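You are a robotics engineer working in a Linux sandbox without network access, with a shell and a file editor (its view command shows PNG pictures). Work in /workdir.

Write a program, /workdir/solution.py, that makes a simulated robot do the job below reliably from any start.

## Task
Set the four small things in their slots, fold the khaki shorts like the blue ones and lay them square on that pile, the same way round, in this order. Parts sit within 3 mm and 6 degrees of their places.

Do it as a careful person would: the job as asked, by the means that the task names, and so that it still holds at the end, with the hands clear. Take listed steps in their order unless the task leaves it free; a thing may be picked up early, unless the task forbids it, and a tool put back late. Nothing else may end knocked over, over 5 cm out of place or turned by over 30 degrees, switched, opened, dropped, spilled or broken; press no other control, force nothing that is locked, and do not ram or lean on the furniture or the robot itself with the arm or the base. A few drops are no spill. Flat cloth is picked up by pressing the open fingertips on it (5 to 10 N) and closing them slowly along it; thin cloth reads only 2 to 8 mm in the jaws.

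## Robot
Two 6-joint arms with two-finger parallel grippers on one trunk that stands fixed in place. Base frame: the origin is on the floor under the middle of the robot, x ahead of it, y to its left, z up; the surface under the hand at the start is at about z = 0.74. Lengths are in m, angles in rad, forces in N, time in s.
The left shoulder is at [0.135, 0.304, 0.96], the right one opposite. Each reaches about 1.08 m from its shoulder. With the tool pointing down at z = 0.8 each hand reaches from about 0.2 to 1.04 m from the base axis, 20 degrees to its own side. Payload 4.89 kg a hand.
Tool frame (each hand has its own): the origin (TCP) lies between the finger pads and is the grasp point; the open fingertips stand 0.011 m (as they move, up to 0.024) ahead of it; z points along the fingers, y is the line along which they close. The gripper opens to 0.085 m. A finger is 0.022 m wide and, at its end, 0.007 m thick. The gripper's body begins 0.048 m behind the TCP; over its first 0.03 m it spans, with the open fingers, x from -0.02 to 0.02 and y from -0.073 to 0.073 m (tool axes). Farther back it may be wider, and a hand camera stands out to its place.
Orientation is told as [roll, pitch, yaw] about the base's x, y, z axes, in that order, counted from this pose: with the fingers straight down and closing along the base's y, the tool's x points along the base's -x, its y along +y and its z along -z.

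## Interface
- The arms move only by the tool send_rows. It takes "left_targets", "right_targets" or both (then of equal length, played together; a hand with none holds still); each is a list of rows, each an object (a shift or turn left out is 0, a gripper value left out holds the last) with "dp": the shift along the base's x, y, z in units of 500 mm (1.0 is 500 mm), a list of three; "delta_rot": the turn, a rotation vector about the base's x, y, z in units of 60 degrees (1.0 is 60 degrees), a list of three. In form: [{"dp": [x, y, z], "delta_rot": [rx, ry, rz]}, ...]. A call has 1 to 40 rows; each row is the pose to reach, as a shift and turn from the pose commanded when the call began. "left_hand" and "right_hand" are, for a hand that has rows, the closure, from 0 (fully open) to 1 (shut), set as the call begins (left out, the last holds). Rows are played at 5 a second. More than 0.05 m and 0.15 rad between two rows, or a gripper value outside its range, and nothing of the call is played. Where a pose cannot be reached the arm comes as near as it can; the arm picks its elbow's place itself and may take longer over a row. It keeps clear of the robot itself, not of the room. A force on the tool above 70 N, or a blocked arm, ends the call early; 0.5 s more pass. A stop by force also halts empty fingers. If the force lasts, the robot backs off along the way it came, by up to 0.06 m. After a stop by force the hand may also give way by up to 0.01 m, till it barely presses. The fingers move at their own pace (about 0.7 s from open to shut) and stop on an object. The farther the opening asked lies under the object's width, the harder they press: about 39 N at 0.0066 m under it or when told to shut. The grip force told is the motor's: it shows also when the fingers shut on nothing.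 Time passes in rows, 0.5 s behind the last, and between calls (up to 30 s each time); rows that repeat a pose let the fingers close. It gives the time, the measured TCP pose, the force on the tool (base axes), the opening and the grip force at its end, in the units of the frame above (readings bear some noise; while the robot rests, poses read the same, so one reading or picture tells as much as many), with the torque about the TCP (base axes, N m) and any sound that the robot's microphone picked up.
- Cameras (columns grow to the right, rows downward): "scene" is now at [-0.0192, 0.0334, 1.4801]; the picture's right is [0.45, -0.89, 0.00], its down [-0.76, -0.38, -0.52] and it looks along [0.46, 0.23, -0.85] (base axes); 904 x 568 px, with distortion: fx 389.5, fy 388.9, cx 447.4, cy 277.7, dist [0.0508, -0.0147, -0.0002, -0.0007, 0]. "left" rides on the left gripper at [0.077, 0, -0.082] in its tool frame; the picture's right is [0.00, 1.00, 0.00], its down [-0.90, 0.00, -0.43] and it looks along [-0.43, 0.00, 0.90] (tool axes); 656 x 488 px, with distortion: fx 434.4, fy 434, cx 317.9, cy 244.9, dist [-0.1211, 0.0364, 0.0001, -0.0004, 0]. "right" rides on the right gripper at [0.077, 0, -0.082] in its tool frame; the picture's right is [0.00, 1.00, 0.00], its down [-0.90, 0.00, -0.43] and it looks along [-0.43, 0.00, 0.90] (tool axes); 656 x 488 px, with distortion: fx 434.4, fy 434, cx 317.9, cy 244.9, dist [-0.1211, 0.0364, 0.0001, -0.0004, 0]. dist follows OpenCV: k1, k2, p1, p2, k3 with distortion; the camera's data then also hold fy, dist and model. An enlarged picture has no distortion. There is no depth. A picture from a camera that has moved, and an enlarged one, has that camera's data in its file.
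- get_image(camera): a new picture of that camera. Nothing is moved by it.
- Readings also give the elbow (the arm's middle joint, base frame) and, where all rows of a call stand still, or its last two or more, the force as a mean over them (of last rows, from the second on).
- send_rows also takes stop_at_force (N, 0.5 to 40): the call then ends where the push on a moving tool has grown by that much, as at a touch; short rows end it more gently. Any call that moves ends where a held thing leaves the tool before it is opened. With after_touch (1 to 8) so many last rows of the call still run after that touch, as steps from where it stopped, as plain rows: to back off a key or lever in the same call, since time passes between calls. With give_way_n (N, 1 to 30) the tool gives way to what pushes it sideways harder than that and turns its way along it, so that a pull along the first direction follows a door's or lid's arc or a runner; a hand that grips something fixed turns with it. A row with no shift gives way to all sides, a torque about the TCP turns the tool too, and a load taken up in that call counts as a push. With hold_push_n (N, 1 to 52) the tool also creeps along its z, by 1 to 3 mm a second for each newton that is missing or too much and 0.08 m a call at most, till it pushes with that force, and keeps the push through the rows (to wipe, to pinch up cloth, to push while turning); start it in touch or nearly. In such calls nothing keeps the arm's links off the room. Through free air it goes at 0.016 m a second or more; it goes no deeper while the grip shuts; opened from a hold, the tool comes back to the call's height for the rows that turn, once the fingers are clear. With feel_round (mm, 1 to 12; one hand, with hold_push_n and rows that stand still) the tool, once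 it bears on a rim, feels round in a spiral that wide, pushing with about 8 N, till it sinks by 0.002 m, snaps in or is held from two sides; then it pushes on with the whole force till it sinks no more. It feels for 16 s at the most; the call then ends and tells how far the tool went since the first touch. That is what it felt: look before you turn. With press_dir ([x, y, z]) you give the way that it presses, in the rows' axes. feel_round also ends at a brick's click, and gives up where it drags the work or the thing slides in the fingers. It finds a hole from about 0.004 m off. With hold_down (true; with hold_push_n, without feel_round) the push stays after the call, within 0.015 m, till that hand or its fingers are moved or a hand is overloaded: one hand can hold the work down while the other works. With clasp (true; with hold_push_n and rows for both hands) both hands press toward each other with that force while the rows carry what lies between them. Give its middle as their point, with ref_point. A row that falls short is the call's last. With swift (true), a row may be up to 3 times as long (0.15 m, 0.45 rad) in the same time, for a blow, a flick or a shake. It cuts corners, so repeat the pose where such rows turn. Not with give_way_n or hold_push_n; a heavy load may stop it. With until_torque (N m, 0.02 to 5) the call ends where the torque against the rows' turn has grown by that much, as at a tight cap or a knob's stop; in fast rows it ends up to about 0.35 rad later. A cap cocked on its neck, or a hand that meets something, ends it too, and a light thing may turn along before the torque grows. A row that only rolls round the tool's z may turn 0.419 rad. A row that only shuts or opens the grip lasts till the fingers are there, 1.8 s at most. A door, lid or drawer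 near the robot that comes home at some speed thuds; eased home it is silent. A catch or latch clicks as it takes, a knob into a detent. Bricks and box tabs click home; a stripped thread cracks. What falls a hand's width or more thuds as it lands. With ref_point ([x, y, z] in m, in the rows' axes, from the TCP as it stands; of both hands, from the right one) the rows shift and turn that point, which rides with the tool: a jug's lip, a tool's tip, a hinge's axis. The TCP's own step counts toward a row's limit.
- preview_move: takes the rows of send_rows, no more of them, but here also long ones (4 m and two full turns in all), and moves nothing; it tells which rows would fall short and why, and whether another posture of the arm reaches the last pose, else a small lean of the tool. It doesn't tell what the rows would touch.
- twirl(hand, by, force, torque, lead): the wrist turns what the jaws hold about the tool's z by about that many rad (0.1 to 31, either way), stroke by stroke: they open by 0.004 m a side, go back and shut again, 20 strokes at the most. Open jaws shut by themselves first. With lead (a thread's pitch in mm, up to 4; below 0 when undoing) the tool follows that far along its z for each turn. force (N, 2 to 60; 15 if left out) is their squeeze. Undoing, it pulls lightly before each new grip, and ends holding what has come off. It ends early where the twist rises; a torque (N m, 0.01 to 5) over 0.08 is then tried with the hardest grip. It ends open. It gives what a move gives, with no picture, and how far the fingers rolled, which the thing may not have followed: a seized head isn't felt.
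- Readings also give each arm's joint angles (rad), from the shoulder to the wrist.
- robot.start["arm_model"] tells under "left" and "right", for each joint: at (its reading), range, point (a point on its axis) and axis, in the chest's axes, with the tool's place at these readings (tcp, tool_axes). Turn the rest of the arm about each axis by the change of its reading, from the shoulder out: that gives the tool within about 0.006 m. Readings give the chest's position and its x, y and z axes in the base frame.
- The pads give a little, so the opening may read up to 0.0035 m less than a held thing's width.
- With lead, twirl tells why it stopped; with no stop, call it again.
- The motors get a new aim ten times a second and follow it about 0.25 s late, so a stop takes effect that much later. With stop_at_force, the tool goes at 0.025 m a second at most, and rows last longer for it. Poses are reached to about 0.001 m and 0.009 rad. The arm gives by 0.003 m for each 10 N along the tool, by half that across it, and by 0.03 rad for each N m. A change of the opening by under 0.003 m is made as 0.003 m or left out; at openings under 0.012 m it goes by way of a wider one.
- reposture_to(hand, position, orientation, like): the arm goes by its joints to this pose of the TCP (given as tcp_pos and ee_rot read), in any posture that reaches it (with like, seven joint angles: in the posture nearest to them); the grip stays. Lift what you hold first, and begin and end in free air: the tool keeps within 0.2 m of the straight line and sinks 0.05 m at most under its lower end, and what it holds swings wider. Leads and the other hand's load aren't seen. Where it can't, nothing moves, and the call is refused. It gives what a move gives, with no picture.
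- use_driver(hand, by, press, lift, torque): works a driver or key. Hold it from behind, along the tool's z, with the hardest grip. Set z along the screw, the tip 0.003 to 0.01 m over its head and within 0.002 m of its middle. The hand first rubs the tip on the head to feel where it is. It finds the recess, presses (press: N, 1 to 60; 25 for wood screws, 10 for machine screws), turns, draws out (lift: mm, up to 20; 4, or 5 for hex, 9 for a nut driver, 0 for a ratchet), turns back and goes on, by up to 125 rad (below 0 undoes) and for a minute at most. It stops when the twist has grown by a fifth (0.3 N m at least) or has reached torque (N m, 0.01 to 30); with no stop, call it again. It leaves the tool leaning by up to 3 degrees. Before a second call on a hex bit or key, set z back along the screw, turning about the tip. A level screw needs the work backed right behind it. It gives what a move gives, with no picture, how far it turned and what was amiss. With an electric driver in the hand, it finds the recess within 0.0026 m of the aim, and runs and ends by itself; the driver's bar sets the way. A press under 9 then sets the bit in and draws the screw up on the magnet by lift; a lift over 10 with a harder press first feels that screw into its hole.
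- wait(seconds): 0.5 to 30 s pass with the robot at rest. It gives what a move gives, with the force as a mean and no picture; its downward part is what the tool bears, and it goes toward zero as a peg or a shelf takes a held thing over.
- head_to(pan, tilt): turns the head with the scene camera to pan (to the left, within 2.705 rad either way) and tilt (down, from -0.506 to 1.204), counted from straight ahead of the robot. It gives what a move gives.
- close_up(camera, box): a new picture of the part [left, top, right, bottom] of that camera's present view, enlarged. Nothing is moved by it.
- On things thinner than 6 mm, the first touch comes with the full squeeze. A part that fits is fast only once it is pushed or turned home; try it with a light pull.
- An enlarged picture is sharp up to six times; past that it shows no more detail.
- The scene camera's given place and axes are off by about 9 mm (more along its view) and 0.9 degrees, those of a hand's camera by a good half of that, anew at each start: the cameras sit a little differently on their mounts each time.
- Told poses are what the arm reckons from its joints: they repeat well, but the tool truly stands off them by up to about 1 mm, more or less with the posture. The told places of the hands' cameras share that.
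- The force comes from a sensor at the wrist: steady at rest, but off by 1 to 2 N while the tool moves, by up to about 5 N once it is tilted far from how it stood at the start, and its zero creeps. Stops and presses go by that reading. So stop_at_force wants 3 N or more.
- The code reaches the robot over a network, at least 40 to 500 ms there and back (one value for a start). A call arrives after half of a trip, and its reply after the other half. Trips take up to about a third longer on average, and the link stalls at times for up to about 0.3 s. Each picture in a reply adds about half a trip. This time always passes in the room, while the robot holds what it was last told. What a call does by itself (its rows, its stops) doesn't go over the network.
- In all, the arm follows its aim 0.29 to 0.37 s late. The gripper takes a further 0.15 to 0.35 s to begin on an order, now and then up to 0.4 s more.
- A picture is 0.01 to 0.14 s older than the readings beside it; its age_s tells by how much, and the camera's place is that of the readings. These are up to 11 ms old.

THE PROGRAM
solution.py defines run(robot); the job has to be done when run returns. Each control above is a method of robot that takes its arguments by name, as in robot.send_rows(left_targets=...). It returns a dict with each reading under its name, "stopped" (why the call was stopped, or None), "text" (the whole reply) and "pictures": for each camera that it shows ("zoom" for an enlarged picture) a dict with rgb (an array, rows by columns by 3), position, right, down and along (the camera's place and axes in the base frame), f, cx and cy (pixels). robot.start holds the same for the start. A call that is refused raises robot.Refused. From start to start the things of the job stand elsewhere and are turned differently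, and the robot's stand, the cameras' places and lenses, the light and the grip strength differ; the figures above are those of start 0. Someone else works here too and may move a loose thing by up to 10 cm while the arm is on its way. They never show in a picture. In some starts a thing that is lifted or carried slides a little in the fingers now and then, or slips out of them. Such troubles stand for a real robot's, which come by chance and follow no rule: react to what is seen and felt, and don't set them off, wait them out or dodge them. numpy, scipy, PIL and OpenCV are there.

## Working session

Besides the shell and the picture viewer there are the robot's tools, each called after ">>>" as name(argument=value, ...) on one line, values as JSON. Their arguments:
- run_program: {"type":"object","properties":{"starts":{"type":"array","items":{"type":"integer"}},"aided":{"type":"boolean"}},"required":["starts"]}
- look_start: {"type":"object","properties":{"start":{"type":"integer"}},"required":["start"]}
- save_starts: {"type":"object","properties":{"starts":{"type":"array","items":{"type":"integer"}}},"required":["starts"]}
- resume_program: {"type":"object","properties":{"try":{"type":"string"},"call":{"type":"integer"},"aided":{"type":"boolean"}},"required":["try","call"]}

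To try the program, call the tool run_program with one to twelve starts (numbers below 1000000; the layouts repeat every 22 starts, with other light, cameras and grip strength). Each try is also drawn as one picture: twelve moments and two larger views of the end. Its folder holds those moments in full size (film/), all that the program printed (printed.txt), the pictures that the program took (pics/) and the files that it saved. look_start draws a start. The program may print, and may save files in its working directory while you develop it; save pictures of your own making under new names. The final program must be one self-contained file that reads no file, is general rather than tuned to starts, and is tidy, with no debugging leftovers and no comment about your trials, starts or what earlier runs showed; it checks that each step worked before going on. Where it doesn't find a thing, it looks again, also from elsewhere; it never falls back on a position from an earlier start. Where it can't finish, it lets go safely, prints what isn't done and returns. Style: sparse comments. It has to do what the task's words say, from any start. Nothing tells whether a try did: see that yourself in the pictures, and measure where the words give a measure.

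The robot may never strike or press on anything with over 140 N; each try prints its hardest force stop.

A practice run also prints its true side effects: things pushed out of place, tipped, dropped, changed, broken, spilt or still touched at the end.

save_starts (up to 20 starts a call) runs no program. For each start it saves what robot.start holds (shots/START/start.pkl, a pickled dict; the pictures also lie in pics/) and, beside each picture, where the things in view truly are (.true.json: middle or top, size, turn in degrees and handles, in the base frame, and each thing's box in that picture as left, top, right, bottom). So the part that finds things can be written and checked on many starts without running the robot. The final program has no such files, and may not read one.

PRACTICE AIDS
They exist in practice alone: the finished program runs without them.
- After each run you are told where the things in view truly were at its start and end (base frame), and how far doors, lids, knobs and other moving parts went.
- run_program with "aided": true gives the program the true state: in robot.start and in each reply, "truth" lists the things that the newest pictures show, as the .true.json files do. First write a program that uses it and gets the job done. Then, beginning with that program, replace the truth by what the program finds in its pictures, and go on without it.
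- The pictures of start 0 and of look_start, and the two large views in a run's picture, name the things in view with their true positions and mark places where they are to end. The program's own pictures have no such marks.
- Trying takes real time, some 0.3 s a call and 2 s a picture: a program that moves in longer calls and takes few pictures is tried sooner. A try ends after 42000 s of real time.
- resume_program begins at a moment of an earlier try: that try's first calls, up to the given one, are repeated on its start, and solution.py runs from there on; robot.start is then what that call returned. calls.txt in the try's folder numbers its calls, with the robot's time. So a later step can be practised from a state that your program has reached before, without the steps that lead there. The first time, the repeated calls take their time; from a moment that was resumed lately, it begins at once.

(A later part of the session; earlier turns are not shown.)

```bash
cd /workdir; cat src/b_vision.py src/e_clothsee.py
```

```text
# ---------------------------------------------------------------- pictures

class View:
    """A picture with its camera; mount is the camera's own error (shift, rotation vector)."""

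    def __init__(self, pic, mount=np.zeros(6)):
        self.rgb = np.ascontiguousarray(pic["rgb"])
        self.K = np.array([[pic["f"], 0, pic["cx"]], [0, pic.get("fy", pic["f"]), pic["cy"]], [0, 0, 1.0]])
        self.dist = np.array(pic.get("dist", np.zeros(5)), float)
        self.told = np.array(pic["position"], float), Rot.from_matrix(np.c_[pic["right"], pic["down"], pic["along"]]).as_matrix()
        self.hidden = np.zeros(self.rgb.shape[:2], bool)
        self.seat(mount)

    def seat(self, mount):
        self.pos, self.R = self.told[0] + self.told[1] @ mount[:3], self.told[1] @ turn(mount[3:])
        return self

    def project(self, X):
        V = (np.asarray(X, float) - self.pos) @ self.R
        xy = V[..., :2] / np.maximum(V[..., 2:], 1e-3)
        r2 = np.minimum((xy ** 2).sum(-1, keepdims=True), 2.5)
        return xy * (1 + self.dist[0] * r2 + self.dist[1] * r2 ** 2) * self.K.diagonal()[:2] + self.K[:2, 2]

    def sights(self, px):
        xy = cv2.undistortPoints(np.asarray(px, float).reshape(-1, 1, 2), self.K, self.dist)[:, 0]
        d = np.c_[xy, np.ones(len(xy))]
        return d / np.linalg.norm(d, axis=1, keepdims=True)

    def rays(self, px):
        return self.sights(px) @ self.R.T

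    def plane(self, px, z):
        d = self.rays(px)
        return self.pos + d * ((z - self.pos[2]) / d[:, 2])[:, None]

    def sample(self, X, image=None):
        uv = self.project(X).astype(np.float32)
        return cv2.remap(self.rgb if image is None else image, uv[..., 0], uv[..., 1], cv2.INTER_LINEAR)


def grid(centre, half, z, res, yaw=0.0):
    """Points of a level patch, indexed along its x and y."""
    xs, ys = (np.arange(-round(h / res), round(h / res) + 1) * res for h in half)
    xy = np.stack(np.meshgrid(xs, ys, indexing="ij"), -1) @ rot2(yaw).T + centre[:2]
    return np.dstack([xy, np.full(xy.shape[:2], z)])


def box_distance(P, half):
    q = np.abs(P) - half
    return np.linalg.norm(np.maximum(q, 0), axis=-1) + np.minimum(q.max(-1), 0)


def grey(rgb):
    return rgb.astype(np.float32) @ np.float32([0.2, 0.5, 0.3])


def logs(rgb, blur=1.0):
    return np.log(cv2.GaussianBlur(rgb.astype(np.float32), (0, 0), blur) + 3)


def disc(radius):
    return cv2.getStructuringElement(cv2.MORPH_ELLIPSE, (2 * radius + 1,) * 2)


def cover(view, pieces):
    drawn = np.zeros(view.rgb.shape[:2], np.uint8)
    for piece in pieces:
        cv2.fillConvexPoly(drawn, cv2.convexHull(view.project(piece).round().astype(np.int32)), 1)
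    return drawn > 0


def jaws(view, width):
    """Pixels that the hand's own fingers may cover."""
    tip = fingertip(width) + 0.002
    pieces = [[[x, side * (width / 2 + y), z] for x in (-0.013, 0.013) for y in (-0.001, thick) for z in (-0.045, end)]
              for side in (-1, 1) for thick, end in ((0.01, tip), (0.034, tip - 0.025))]
    return cover(view, view.told[0] + (np.array(pieces) - LENS) @ LENS_AXES @ view.told[1].T)


# ---------------------------------------------------------------- seeing cloth

PILE_TOP = 0.772
# the shorts' half width against the distance below the waistband
WAIST, SEAM = 0.187, ([0, 0.04, 0.1, 0.16, 0.22, 0.27, 0.33, 0.475], [0.187, 0.187, 0.216, 0.243, 0.264, 0.277, 0.289, 0.31])
# outline of folded shorts: x runs from the crease to the waistband, y toward the centre fold
FOLDED = np.array([[-0.136, 0.1525], [0.136, 0.1525], [0.136, -0.0345], [0.096, -0.0345], [0.067, -0.0485], [0.067, -0.1575], [-0.078, -0.1365], [-0.136, -0.1245]])


def greenness(view):
    """How much greener each pixel is than wood and wall, and which pixels are bluish."""
    L = logs(view.rgb, 1.2)
    green, warm = L @ np.float32([-1, 2, -1]), L[..., 0] - L[..., 2]
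    lit = (L[..., 1] > np.log(22)) & ~view.hidden
    bluish = warm < np.percentile(warm[lit], 70) - 0.65
    return (green - np.percentile(green[lit & ~bluish], 25)) * (L[..., 1] > np.log(12)) * ~view.hidden, bluish


def tidy(mask, radius=2):
    return cv2.morphologyEx(cv2.morphologyEx(np.uint8(mask), cv2.MORPH_OPEN, disc(radius)), cv2.MORPH_CLOSE, disc(radius))


def biggest(mask, within=None):
    """The connected piece of a mask that has the most pixels (within a region), with its holes filled."""
    count, labels = cv2.connectedComponents(np.uint8(mask))
    votes = np.bincount(labels.ravel() if within is None else labels[within], minlength=count + 1)[1:]
    piece = np.uint8((labels == 1 + votes.argmax()) & (votes.max() > 0))
    return cv2.drawContours(piece, cv2.findContours(piece, cv2.RETR_EXTERNAL, cv2.CHAIN_APPROX_NONE)[0], -1, 1, -1)


def khaki(view, board):
    """The shorts' pixels. The board (given by its corners) has nearly their hue, but is paler."""
    green, bluish = greenness(view)
    mask = (green > 0.115) & ~bluish
    behind = cover(view, [board]) if ((board - view.pos) @ view.R[:, 2] > 0.02).all() else np.zeros_like(mask)
    sure = cv2.erode(np.uint8(mask & ~behind), disc(4)) > 0
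    light = cv2.GaussianBlur(grey(view.rgb), (0, 0), 1.2)
    if sure.sum() > 500:
        behind &= (light > 1.15 * np.percentile(light[sure], 80)) | (green < 0.8 * np.median(green[sure]))
    return tidy(mask & ~behind, 3)


def blue(view):
    green, bluish = greenness(view)
    return tidy(bluish & (green < -0.03), 3)


def polygon_distance(xy, corners):
    """Distance to a polygon's outline, below zero inside."""
    a, d = xy[..., None, :] - corners, np.roll(corners, -1, 0) - corners
    gap = np.linalg.norm(a - np.clip((a * d).sum(-1) / (d * d).sum(-1), 0, 1)[..., None] * d, axis=-1).min(-1)
    b = a - d
    winding = np.arctan2(a[..., 0] * b[..., 1] - a[..., 1] * b[..., 0], (a * b).sum(-1)).sum(-1)
    return np.where(abs(winding) > 3, -gap, gap)


class Patch:
    """The outline of something flat that lies between two heights."""

    def __init__(self, view, mask, low, high):
        self.area = 0
        contours = cv2.findContours(mask, cv2.RETR_EXTERNAL, cv2.CHAIN_APPROX_NONE)[0]
        if contours and len(contours[0]) > 60:
            px = contours[0][::3, 0]
            free = cv2.erode(np.uint8(~view.hidden), disc(5), borderValue=0)[px[:, 1], px[:, 0]] > 0
            along = np.roll(px, -2, 0) - np.roll(px, 2, 0)
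            xy, beside = (view.plane(q, high)[:, :2] for q in (px, px + along[:, ::-1] * [-0.2, 0.2]))
            facing = ((beside - xy) * (view.pos[:2] - xy)).sum(1) > 0
            xy[facing] = view.plane(px, low)[facing, :2]
            shape = cv2.moments(np.float32(1000 * xy))
            self.area, self.middle = shape["m00"] / 1e6, np.array([shape["m10"], shape["m01"]]) / max(shape["m00"], 1) / 1000
            self.ring, self.points, self.whole = xy, xy[free], free.mean() > 0.97

    def local(self, place):
        return (self.points - place[:2]) @ rot2(place[2])

    def fit(self, yaws):
        """Place (x, y, yaw) of the folded outline that suits the patch best, and the mean misfit."""
        misfit = lambda p: polygon_distance(self.local(p)[::2], FOLDED)
        fits = [least_squares(misfit, [*(self.middle - rot2(a) @ [-0.012, 0.018]), a], x_scale=[0.01, 0.01, 0.1], loss="soft_l1", f_scale=0.004, max_nfev=20) for a in yaws]
        best = min(fits, key=lambda fit: fit.cost)
        return best.x, abs(best.fun).mean()

    def corner(self, near, a, b):
        """The corner near a point, between two edges that run from it in the directions a and b."""
        for _ in range(3):
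            d = (self.points - near) @ np.c_[a, b]
            first = d[(abs(d[:, 0] - 0.03) < 0.018) & (abs(d[:, 1]) < 0.04), 1]
            second = d[(abs(d[:, 1] - 0.024) < 0.012) & (abs(d[:, 0]) < 0.05), 0]
            near = near + (np.median(first) * b if len(first) > 2 else 0) + (np.median(second) * a if len(second) > 2 else 0)
        return near if min(len(first), len(second)) > 2 and np.linalg.norm(self.points - near, axis=1).min() < 0.016 else None

    def waistband(self, yaw):
        """Left and right end of a waistband from which the shorts run in about the direction yaw."""
        v = np.arange(0.01, 0.09, 0.01)
        model = np.vstack([np.c_[np.zeros(21), np.linspace(-WAIST, WAIST, 21)]] + [np.c_[v, side * np.interp(v, *SEAM)] for side in (-1, 1)])
        options = []
        for a in yaw + np.arange(-0.6, 0.61, 0.06):
            xy = self.points @ rot2(a)
            for middle in xy[xy[:, 0] < xy[:, 0].min() + 0.08][::2]:
                options.append((np.minimum(np.linalg.norm(middle + model[:, None] - xy[::2], axis=2).min(1), 0.035).mean(), a, rot2(a) @ middle))
        error, a, middle = min(options, key=lambda option: option[0])
        down, left = rot2(a).T
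        ends = [self.corner(middle + side * WAIST * left, -side * left, down) for side in (1, -1)]
        return (*ends, error)


def hanging_tip(groups, axis, height, bite):
    """Middle of the hanging cloth a bite above its lowest point, from (view, mask) pairs grouped by viewpoint."""
    zs = height + np.arange(-0.09, 0.16, 0.005)
    X = np.stack([grid(axis, (0.16, 0.16), z, 0.005) for z in zs])
    flat = X.reshape(-1, X.shape[2], 3)
    solid = np.all([np.mean([view.sample(flat, mask) for view, mask in group], 0) > 0.5 for group in groups], 0).reshape(X.shape[:3])
    labels = label(solid)[0]
    if not solid.any():
        return None
    solid = labels == np.bincount(labels[solid]).argmax()
    low = np.flatnonzero(solid.sum((1, 2)) > 2)
    if len(low) < 12 or low[0] == 0:
        return None
    top = low[0] + round(bite / 0.005)
    labels = label(solid[:top + 1])[0]
    lobe = labels == np.bincount(labels[low[0]][solid[low[0]]]).argmax()
    return at(X[:top + 1][lobe].mean(0), zs[top])
```

```bash
cd /workdir; cat src/d_parts.py; cat src/m_parts.py src/z_dev.py build.py
```

```text
class Kit:
    """Finds the caddy and seats the parts with the left hand."""

    def __init__(self, bot):
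        self.bot = bot
        self.caddy = None
        self.edge = None
        self.lying = {}
        self.failed = []
        self.done = set()

    def world(self, xy, z):
        return at(self.caddy[:2] + rot2(self.caddy[2]) @ xy, z)

    def local(self, xy):
        return (xy[..., :2] - self.caddy[:2]) @ rot2(self.caddy[2])

    def in_caddy(self, p):
        return box_distance(self.local(p), np.array([0.062, 0.095])) < 0

    def survey(self):
        b = self.bot
        b.move({h: parked(h) for h in HANDS}, grip={h: 0.085 for h in HANDS}, **FAST)
        for pan, tilt in ((0.15, 0.85), (-0.3, 0.9), (0.5, 0.8), (0.0, 0.55), (0.0, 1.15)):
            b.call("head_to", pan=pan, tilt=tilt)
            self.caddy, score = find_caddy(b.look("scene"), [0.7, 0.1], (0.55, 0.6), np.arange(-np.pi, np.pi, 0.12), 0.003)
            if score > 0.62 and self.calibrate("left"):
                return self.find_edge()
        raise Trouble("the caddy wasn't found")

    def caddy_in(self, view):
        place, score = find_caddy(view, self.caddy, (0.15, 0.17), self.caddy[2] + np.arange(-0.12, 0.13, 0.03), 0.0012)
        return slot_edges(view, place) if score > 0.6 else {}

    def calibrate(self, h):
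        """Measures how the hand's camera sits on its mount, from views of the empty slots."""
        b, shots = self.bot, []
        for offset, distance, swivel, slant in (((0, 0), 0.24, -1.2, 0.35), ((0, 0), 0.24, 1.2, 0.35), ((0.03, 0), 0.36, 0, 0.1), ((-0.14, 0), 0.4, 0.4 * SIDE[h], 0)):
            b.go(h, eye(h, self.world(offset, RIM), distance, swivel, slant), **FAST)
            view = b.look(h)
            edges = self.caddy_in(view)
            if edges:
                shots.append((view, edges))
        if len(shots) < 3:
            return False
        mount, caddy, error = calibrate(shots, self.caddy)
        trace(b, "calibrated", h, mount, caddy, error, len(shots))  # dev
        if error < 0.0005:
            b.mount[h], self.caddy = mount, caddy
        return error < 0.0005

    def relocate(self):
        """Measures the caddy's place anew by its empty slots."""
        self.bot.go("left", eye("left", at(self.caddy, RIM), 0.24, 0.4, 0.2), **FAST)
        view, known = self.bot.look("left"), self.caddy
        edges = slot_edges(view, known, set(PARTS) - self.done)
        if edges:
            self.caddy = least_squares(lambda p: 1000 * np.r_[slot_misfit(view, edges, p), 0.02 * (p - known)], known, x_scale=0.005, loss="soft_l1", f_scale=0.3).x
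        trace(self.bot, "relocated", self.caddy - known, list(edges))  # dev

    def find_edge(self):
        """The bench's front edge, along the caddy's x."""
        view = self.bot.look("left")
        X = grid(self.world([-0.27, 0], 0), (0.07, 0.26), TABLE, 0.001, self.caddy[2])
        top = view.sample(X, logs(view.rgb) @ np.float32([3, 0.5, -3]))[:, abs(self.local(X[0])[:, 1]) > 0.12]
        step = np.median(cv2.filter2D(top, -1, np.sign(np.arange(-12.0, 13))[:, None]), axis=1)
        self.edge = self.local(X[step.argmax(), 0])[0]
        trace(self.bot, "edge", self.edge)  # dev

    def slot(self, name):
        size, middle = PARTS[name]
        return self.world(middle, FLOOR + size[2] / 2), spin(self.caddy[2] + np.pi / 2)

    def search(self, names):
        """Looks over the bench till each named part has been seen."""
        b, names = self.bot, sorted(names)
        allowed = lambda xy: self.local(xy)[..., 0] > self.edge - 0.01
        for offset, distance, swivel in (((-0.12, 0), 0.4, 0.4), ((-0.1, 0.12), 0.36, -0.5), ((-0.1, -0.14), 0.36, 1.1), ((0.05, 0), 0.5, 0)):
            b.go("left", eye("left", self.world(offset, BOARD), distance, swivel, 0), grip=0.085, **FAST)
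            view = b.look("left")
            for name in list(names):
                near, score = spot(view, name, allowed)
                seen = score > 0.09 and outline(view, name, near)
                trace(b, "spot", name, near, score)  # dev
                if seen:
                    self.lying[name] = near, view.plane(cv2.findNonZero(np.uint8(seen[0]))[::5, 0], near[2])[:, :2]
                    names.remove(name)
            if not names:
                break
        return not names

    def inspect(self, name, near, twist=0.0):
        """Pose of a part from two close views, with its z as far up as its shape allows."""
        views = []
        for swivel, slant in ((0.9, 0.4), (-0.3, 0.5)):
            self.bot.go("left", eye("left", near, 0.2, swivel + twist, slant), grip=0.085, **FAST)
            views.append(self.bot.look("left"))
        fit = fit_part(name, views, near, RIM if self.in_caddy(near) else 0)
        trace(self.bot, "fit", name, *((fit[0], np.degrees(heading(fit[1][:, 0])), np.degrees(np.arccos(abs(fit[1][2, 2]))), fit[2]) if fit else ()))  # dev
        if fit is None or fit[2] > 2.5 or not (FLOOR + 0.002 if self.in_caddy(fit[0]) else TABLE) < fit[0][2] < RIM + 0.03:
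            return None
        p, R, _ = fit
        R = max((R @ turn([a, 0, 0]) for a in np.arange(0, 2 * np.pi, np.pi / 2 if name == "chalk" else np.pi)), key=lambda Q: Q[2, 2])
        return p, R

    def seated(self, name, p, R, felt):
        """A part that was felt to sink into its slot need only be seen there."""
        goal, Q = self.slot(name)
        off = np.linalg.norm((p - goal)[:2])
        square = (name == "tape" or abs(R[:, 0] @ Q[:, 1]) < 0.1) and R[2, 2] > np.cos(0.11)
        return off < 0.005 if felt else square and off < 0.003 and p[2] < goal[2] - 0.001

    def ground(self, P, name):
        """Height of what stands under each point, leaving out the named part."""
        xy = self.local(P)
        z = np.where(box_distance(xy + [0.078, 0], np.array([0.145, 0.11])) < 0.003, BOARD, TABLE)
        z = np.where(box_distance(xy, np.array([0.062, 0.095])) < 0.003, RIM, z)
        for other, (_, points) in self.lying.items():
            if other != name:
                z = np.where(np.linalg.norm(P[:, None, :2] - points, axis=2).min(1) < 0.004, RIM + 0.015, z)
        return z

    def grips(self, name, p, R, size, swivels, tilts):
        """Ways to take a box by its top: (cost, TCP, tool axes, width)."""
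        for a, tilt in product(swivels, tilts):
            Q = R @ spin(a) @ DOWN @ turn([0, tilt, 0])
            width = size[0] if abs(np.sin(a)) > 0.7 else size[1]
            tip = p + R[:, 2] * (0.0085 + 0.011 * abs(np.sin(tilt)) - size[2] / 2)
            corners = tip + np.array([[x, side * (width / 2 + y), 0] for x in (-0.011, 0, 0.011) for side in (-1, 1) for y in (0.003, 0.009, 0.015)]) @ Q.T
            lack = max(0, (self.ground(corners, name) + 0.0015 - corners[:, 2]).max())
            tcp = tip + lack * R[:, 2] / R[2, 2] - fingertip(width) * Q[:, 2]
            tried = sum(np.linalg.norm(tcp - q) < 0.01 and angle(Q, R_) < 0.14 for q, R_ in self.failed)
            if lack < size[2] - 0.013 and reaches("left", tcp + 0.05 * UP, Q):
                yield 2 * abs(tilt) + 10 * width + 300 * lack + 0.2 * abs(posture("left", tcp, Q)[2]) + tried, tcp, Q, width

    def spare_place(self, name):
        spots = [self.world([x, y], BOARD) for x in (-0.15, -0.135, -0.165, -0.12, -0.18) for y in (0, 0.02, -0.02, 0.04, -0.04, 0.06, -0.06)]
        others = np.vstack([points for other, (_, points) in self.lying.items() if other != name] + [self.caddy[None, :2]])
        return max(spots, key=lambda p: min(0.07, np.linalg.norm(others - p[:2], axis=1).min()))

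    def plan(self, name, p, R):
        """Grip and release for the part's next move: to its slot if it lies flat, else flat onto the board."""
        size = np.array(PARTS[name][0])
        halves, twelfths = np.array([0, np.pi]), np.arange(12) * np.pi / 6
        swivels = {"tape": twelfths, "magnet": halves + np.pi / 2}.get(name, twelfths[::3])
        spare, (slot, square) = self.spare_place(name) + UP * size[2] / 2, self.slot(name)
        jobs = []
        if R[2, 2] < np.cos(0.95):
            R = max((R @ turn([a, 0, 0]) for a in (-np.pi / 2, np.pi / 2)), key=lambda Q: Q[2, 2])
            goals = [(spare + 0.003 * UP, spin(a) @ turn([over, 0, 0])) for a in twelfths for over in (-1.25, 1.25)]
            jobs.append((self.grips(name, p, R, size[[0, 2, 1]], halves + np.pi / 2, [-0.35]), goals))
        else:
            if R[2, 2] > np.cos(0.14) and not self.in_caddy(p):
                R = spin(heading(R[:, 0]))
                p = at(p, min((z + size[2] / 2 for z in (TABLE, BOARD)), key=lambda z: abs(z - p[2])))
                goals = [(slot, square @ spin(a)) for a in (twelfths if name == "tape" else halves)]
                jobs.append((self.grips(name, p, R, size, swivels, [0, -0.15, -0.3, -0.42]), goals))
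            jobs.append((self.grips(name, p, R, size, swivels, [0, -0.3, 0.3, -0.55, 0.55]), [(spare, square @ spin(a)) for a in halves]))
        for grips, goals in jobs:
            options = []
            for (cost, tcp, Q, width), (goal, G) in product(grips, goals):
                end = goal + G @ R.T @ (tcp - p), G @ R.T @ Q
                if min(Q[2, 0], end[1][2, 0]) > -0.45 and reaches("left", end[0] + 0.03 * UP, end[1]):
                    options.append((cost + 0.2 * abs(posture("left", *end)[2]), (tcp, Q), end, width, goal))
            for _, start, end, width, goal in sorted(options, key=lambda option: option[0])[:30]:
                if self.bot.clear("left", *start) and self.bot.clear("left", *end):
                    return start, end, width, goal
        return None

    def lower(self, p, R):
        """Sets the held part down. Where it bears on a slot's rim, it is tried a little to each side."""
        b, h = self.bot, "left"
        for i, (along, across) in enumerate(((0, 0), (1.4, 0), (-1.4, 0), (0, 1.2), (0, -1.2), (2.6, 0), (-2.6, 0), (0, 0))):
            q = p + 0.001 * (along * unit(at(R[:, 0], 0)) + across * R[:, 1])
            if i:
                b.go(h, b.shifted(h, 0.003 * UP), (q + 0.01 * UP, R))
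            b.go(h, (q - 0.002 * UP, R), step=0.0025, stop_at_force=4)
            trace(b, "lowered", b.measured(h)[0] - p)  # dev
            if not self.in_caddy(p) or b.measured(h)[0][2] - p[2] < 0.0035:
                return True
        return False

    def shift(self, start, end, width):
        """Takes a part at one pose of the hand and sets it down at another. Returns whether it arrived, and went all the way down."""
        b, h, carried = self.bot, "left", False
        above = lambda pose, by: (pose[0] + by * UP, pose[1])
        before = lambda by: (start[0] - by * start[1][:, 2], start[1])
        b.go(h, above(before(0.03), 0.04), before(0.022), grip=min(0.085, width + 0.016), **FAST)
        if not b.go(h, start, stop_at_force=8):
            b.jaw(h, width - 0.006, rest=1)
            trace(b, "gripped", width)  # dev
            if abs(b.width(h) - width + 0.0015) < 0.003:
                cruise = max(start[0][2], end[0][2]) + 0.03
                slipped = b.go(h, (at(start[0], cruise), start[1]), (at(end[0], cruise), end[1]), above(end, 0.012), swing=0.25, rest=1)
                carried = not slipped and b.width(h) > width - 0.005
        down = carried and self.lower(*end) and b.width(h) > width - 0.005
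        if not carried:
            self.failed.append(start)
        b.jaw(h, min(0.085, width + 0.012))
        b.go(h, b.shifted(h, 0.04 * UP - 0.01 * b.pose[h][1][:, 2]), rows=2)
        return carried, down

    def settle(self, name, near):
        felt = nudged = False
        for attempt in range(10):
            pose = None
            for twist in ((0, 0.6), (0.5, -0.5), (-0.5, 0))[attempt // 2 % 3]:
                pose = pose or (None if near is None else self.inspect(name, near, twist))
            if pose is None:
                self.lying.pop(name, None)
                self.search(set(PARTS) - self.done)
                near = self.lying.get(name, [None])[0]
                continue
            self.lying[name] = pose[0], (pose[0] + grid([0, 0], np.array(PARTS[name][0][:2]) / 2, 0, 0.004).reshape(-1, 3) @ pose[1].T)[:, :2]
            if self.seated(name, *pose, felt):
                self.done.add(name)
                return
            if nudged and not self.in_caddy(pose[0]):
                self.relocate()
            plan = self.plan(name, *pose)
            trace(self.bot, "plan", name, *((plan[0][0], plan[1][0], plan[2], plan[0][1][:, 2], plan[1][1][:, 2]) if plan else ()))  # dev
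            near = pose[0] + 0.005 * UP
            if plan:
                nudged |= self.in_caddy(pose[0])
                carried, felt = self.shift(*plan[:3])
                near = plan[3] + 0.005 * UP if carried else None

    def seat_all(self):
        """Seats the parts, those in the middle of the board first."""
        guess = lambda name: self.lying.get(name, [None])[0]
        for _ in range(2):
            todo = [name for name in PARTS if name not in self.done]
            if todo:
                self.search(todo)
            for name in sorted(todo, key=lambda name: 1 if guess(name) is None else np.linalg.norm(self.local(guess(name)) + [0.13, 0])):
                self.settle(name, guess(name))


def run(robot):
    dev_open()
    try:
        b = Bot(robot); kit = Kit(b)
        kit.survey()
        kit.seat_all(); trace(b, "done", kit.done); print("done", len(kit.done))
    except Exception:
        LOG[0].write(traceback.format_exc()); print(traceback.format_exc()[-200:])


import json, os, time, traceback
LOG = [None]; T0 = time.time()
def trace(b, *a):
    if LOG[0] is None: return
    s = b.state; r = lambda v, n=3: np.round(v, n).tolist()
    f = lambda v: r(v, 4) if isinstance(v, (np.ndarray, float, np.floating)) else v
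    if a[0] == "pic":
        LOG[1].write(json.dumps(dict(t=s["clock"], cam=a[1], mount=b.mount[a[1]].tolist(), truth=s.get("truth"), **{k: s[k] for k in s if k.endswith(("_tcp_pos", "_ee_rot", "_width", "_force"))})) + "\n"); LOG[1].flush(); return
    print(f"[{s['clock']:.1f}|{time.time() - T0:.0f}]", *map(f, a), "| L", r(s["left_tcp_pos"]), r(s["left_force"], 1), s["left_width"], "R", r(s["right_tcp_pos"]), r(s["right_force"], 1), s["right_width"], (s["stopped"] or "")[:90], file=LOG[0], flush=True)
def dev_open():
    LOG[:] = open("log.txt", "w"), open("pics.jsonl", "w")
def dev_start():
    return int(os.getcwd().split("start")[-1])
PEEK = [True]
def peek(b, cam):
    if PEEK[0]: b.look(cam)
"""build.py MAIN [final]: joins src/*.py into solution.py (or OUT); 'final' strips the lines marked # dev."""
import sys, glob, os
def text(main, final=False):
    files = sorted(glob.glob("/workdir/src/[a-l]_*.py")) + [f"/workdir/src/{main}.py"] + ([] if final else ["/workdir/src/z_dev.py"])
    s = "".join(open(f).read() for f in files)
    return "".join(l for l in s.splitlines(True) if not (final and l.rstrip().endswith("# dev")))
if __name__ == "__main__":
    open(os.environ.get("OUT", "/workdir/solution.py"), "w").write(text(sys.argv[1], len(sys.argv) > 2))
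```

```bash
cd /workdir; ls runs; ls dev
```

```text
# NOTES (dev only)
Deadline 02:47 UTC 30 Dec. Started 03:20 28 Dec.
## Sim facts
- run_program: starts in ONE call run in parallel; separate calls are sequential; call blocks me. Output ~900 tokens/start.
- Cloth awake => ~30x slower than real time; asleep ~2x. Program CPU time counts as sim time.
- Program runs in /workdir/runs/NNN_startS (cwd), can import /workdir/dev/*.py during development.
- get_image returns rep["pictures"][cam]; send_rows returns no pictures. truth updated with get_image (aided).
## Scene (same bench, robot stand shifts). Board centre per layout:
0 (.395,.03) 1 (.495,.03) 2 (.395,.13) 3 (.445,.18) 4 (~.795,.13) 5 (.745,.08) 6 (.495,.08) 7,8,11,19,20 (.445,.08) 9,13 (.395,.13) 10,18 (.495,.13) 12,15 (.845,.08) 14 (.495,.23) 16 (.745,.08) 17 (.495,.08) 21 (.445,.18)
002_start1
004_start0
005_start0
006_start12
006_start14
006_start17
006_start4
006_start5
006_start9
007_start15
007_start21
008_start0
008_start110
008_start22
008_start28
008_start31
008_start44
008_start50
008_start53
008_start6
008_start66
008_start88
008_start9
009_start110
009_start12
009_start132
009_start14
009_start15
009_start17
009_start5
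009_start6
009_start66
009_start7
009_start88
009_start9
010_start0
010_start1
010_start10
010_start2
010_start3
010_start4
010_start5
010_start6
010_start7
010_start8
010_start9
011_start0
011_start13
011_start14
011_start15
011_start16
011_start17
011_start18
011_start2
011_start4
011_start5
011_start8
011_start9
012_start22
012_start23
012_start24
012_start26
012_start30
012_start34
012_start35
012_start37
012_start38
012_start39
012_start40
012_start42
013_start22
014_start22
014_start45
014_start47
014_start49
014_start51
014_start54
014_start55
014_start56
014_start57
014_start63
014_start64
014_start65
__pycache__
c1.py
c2.py
c3.py
c4.py
c5.py
c6.py
c7.py
cloth.py
data.py
exp10.py
exp9.py
h1.py
h2.py
hs.py
jit.py
kin.py
lib.py
mont.py
mounts.pkl
mv.py
per.py
rp.py
s1.py
s2.py
s3.py
s4.py
s5.py
s6.py
sim.py
sol.py
t10.py
t10b.py
t9.py
v1.py
vis.py
x1.py
x10.py
x11.py
x12.py
x13.py
x14.py
x15.py
x16.py
x17.py
x2.py
x3.py
x4.py
x5.py
x6.py
x7.py
x8.py
x9.py
xs.py
```

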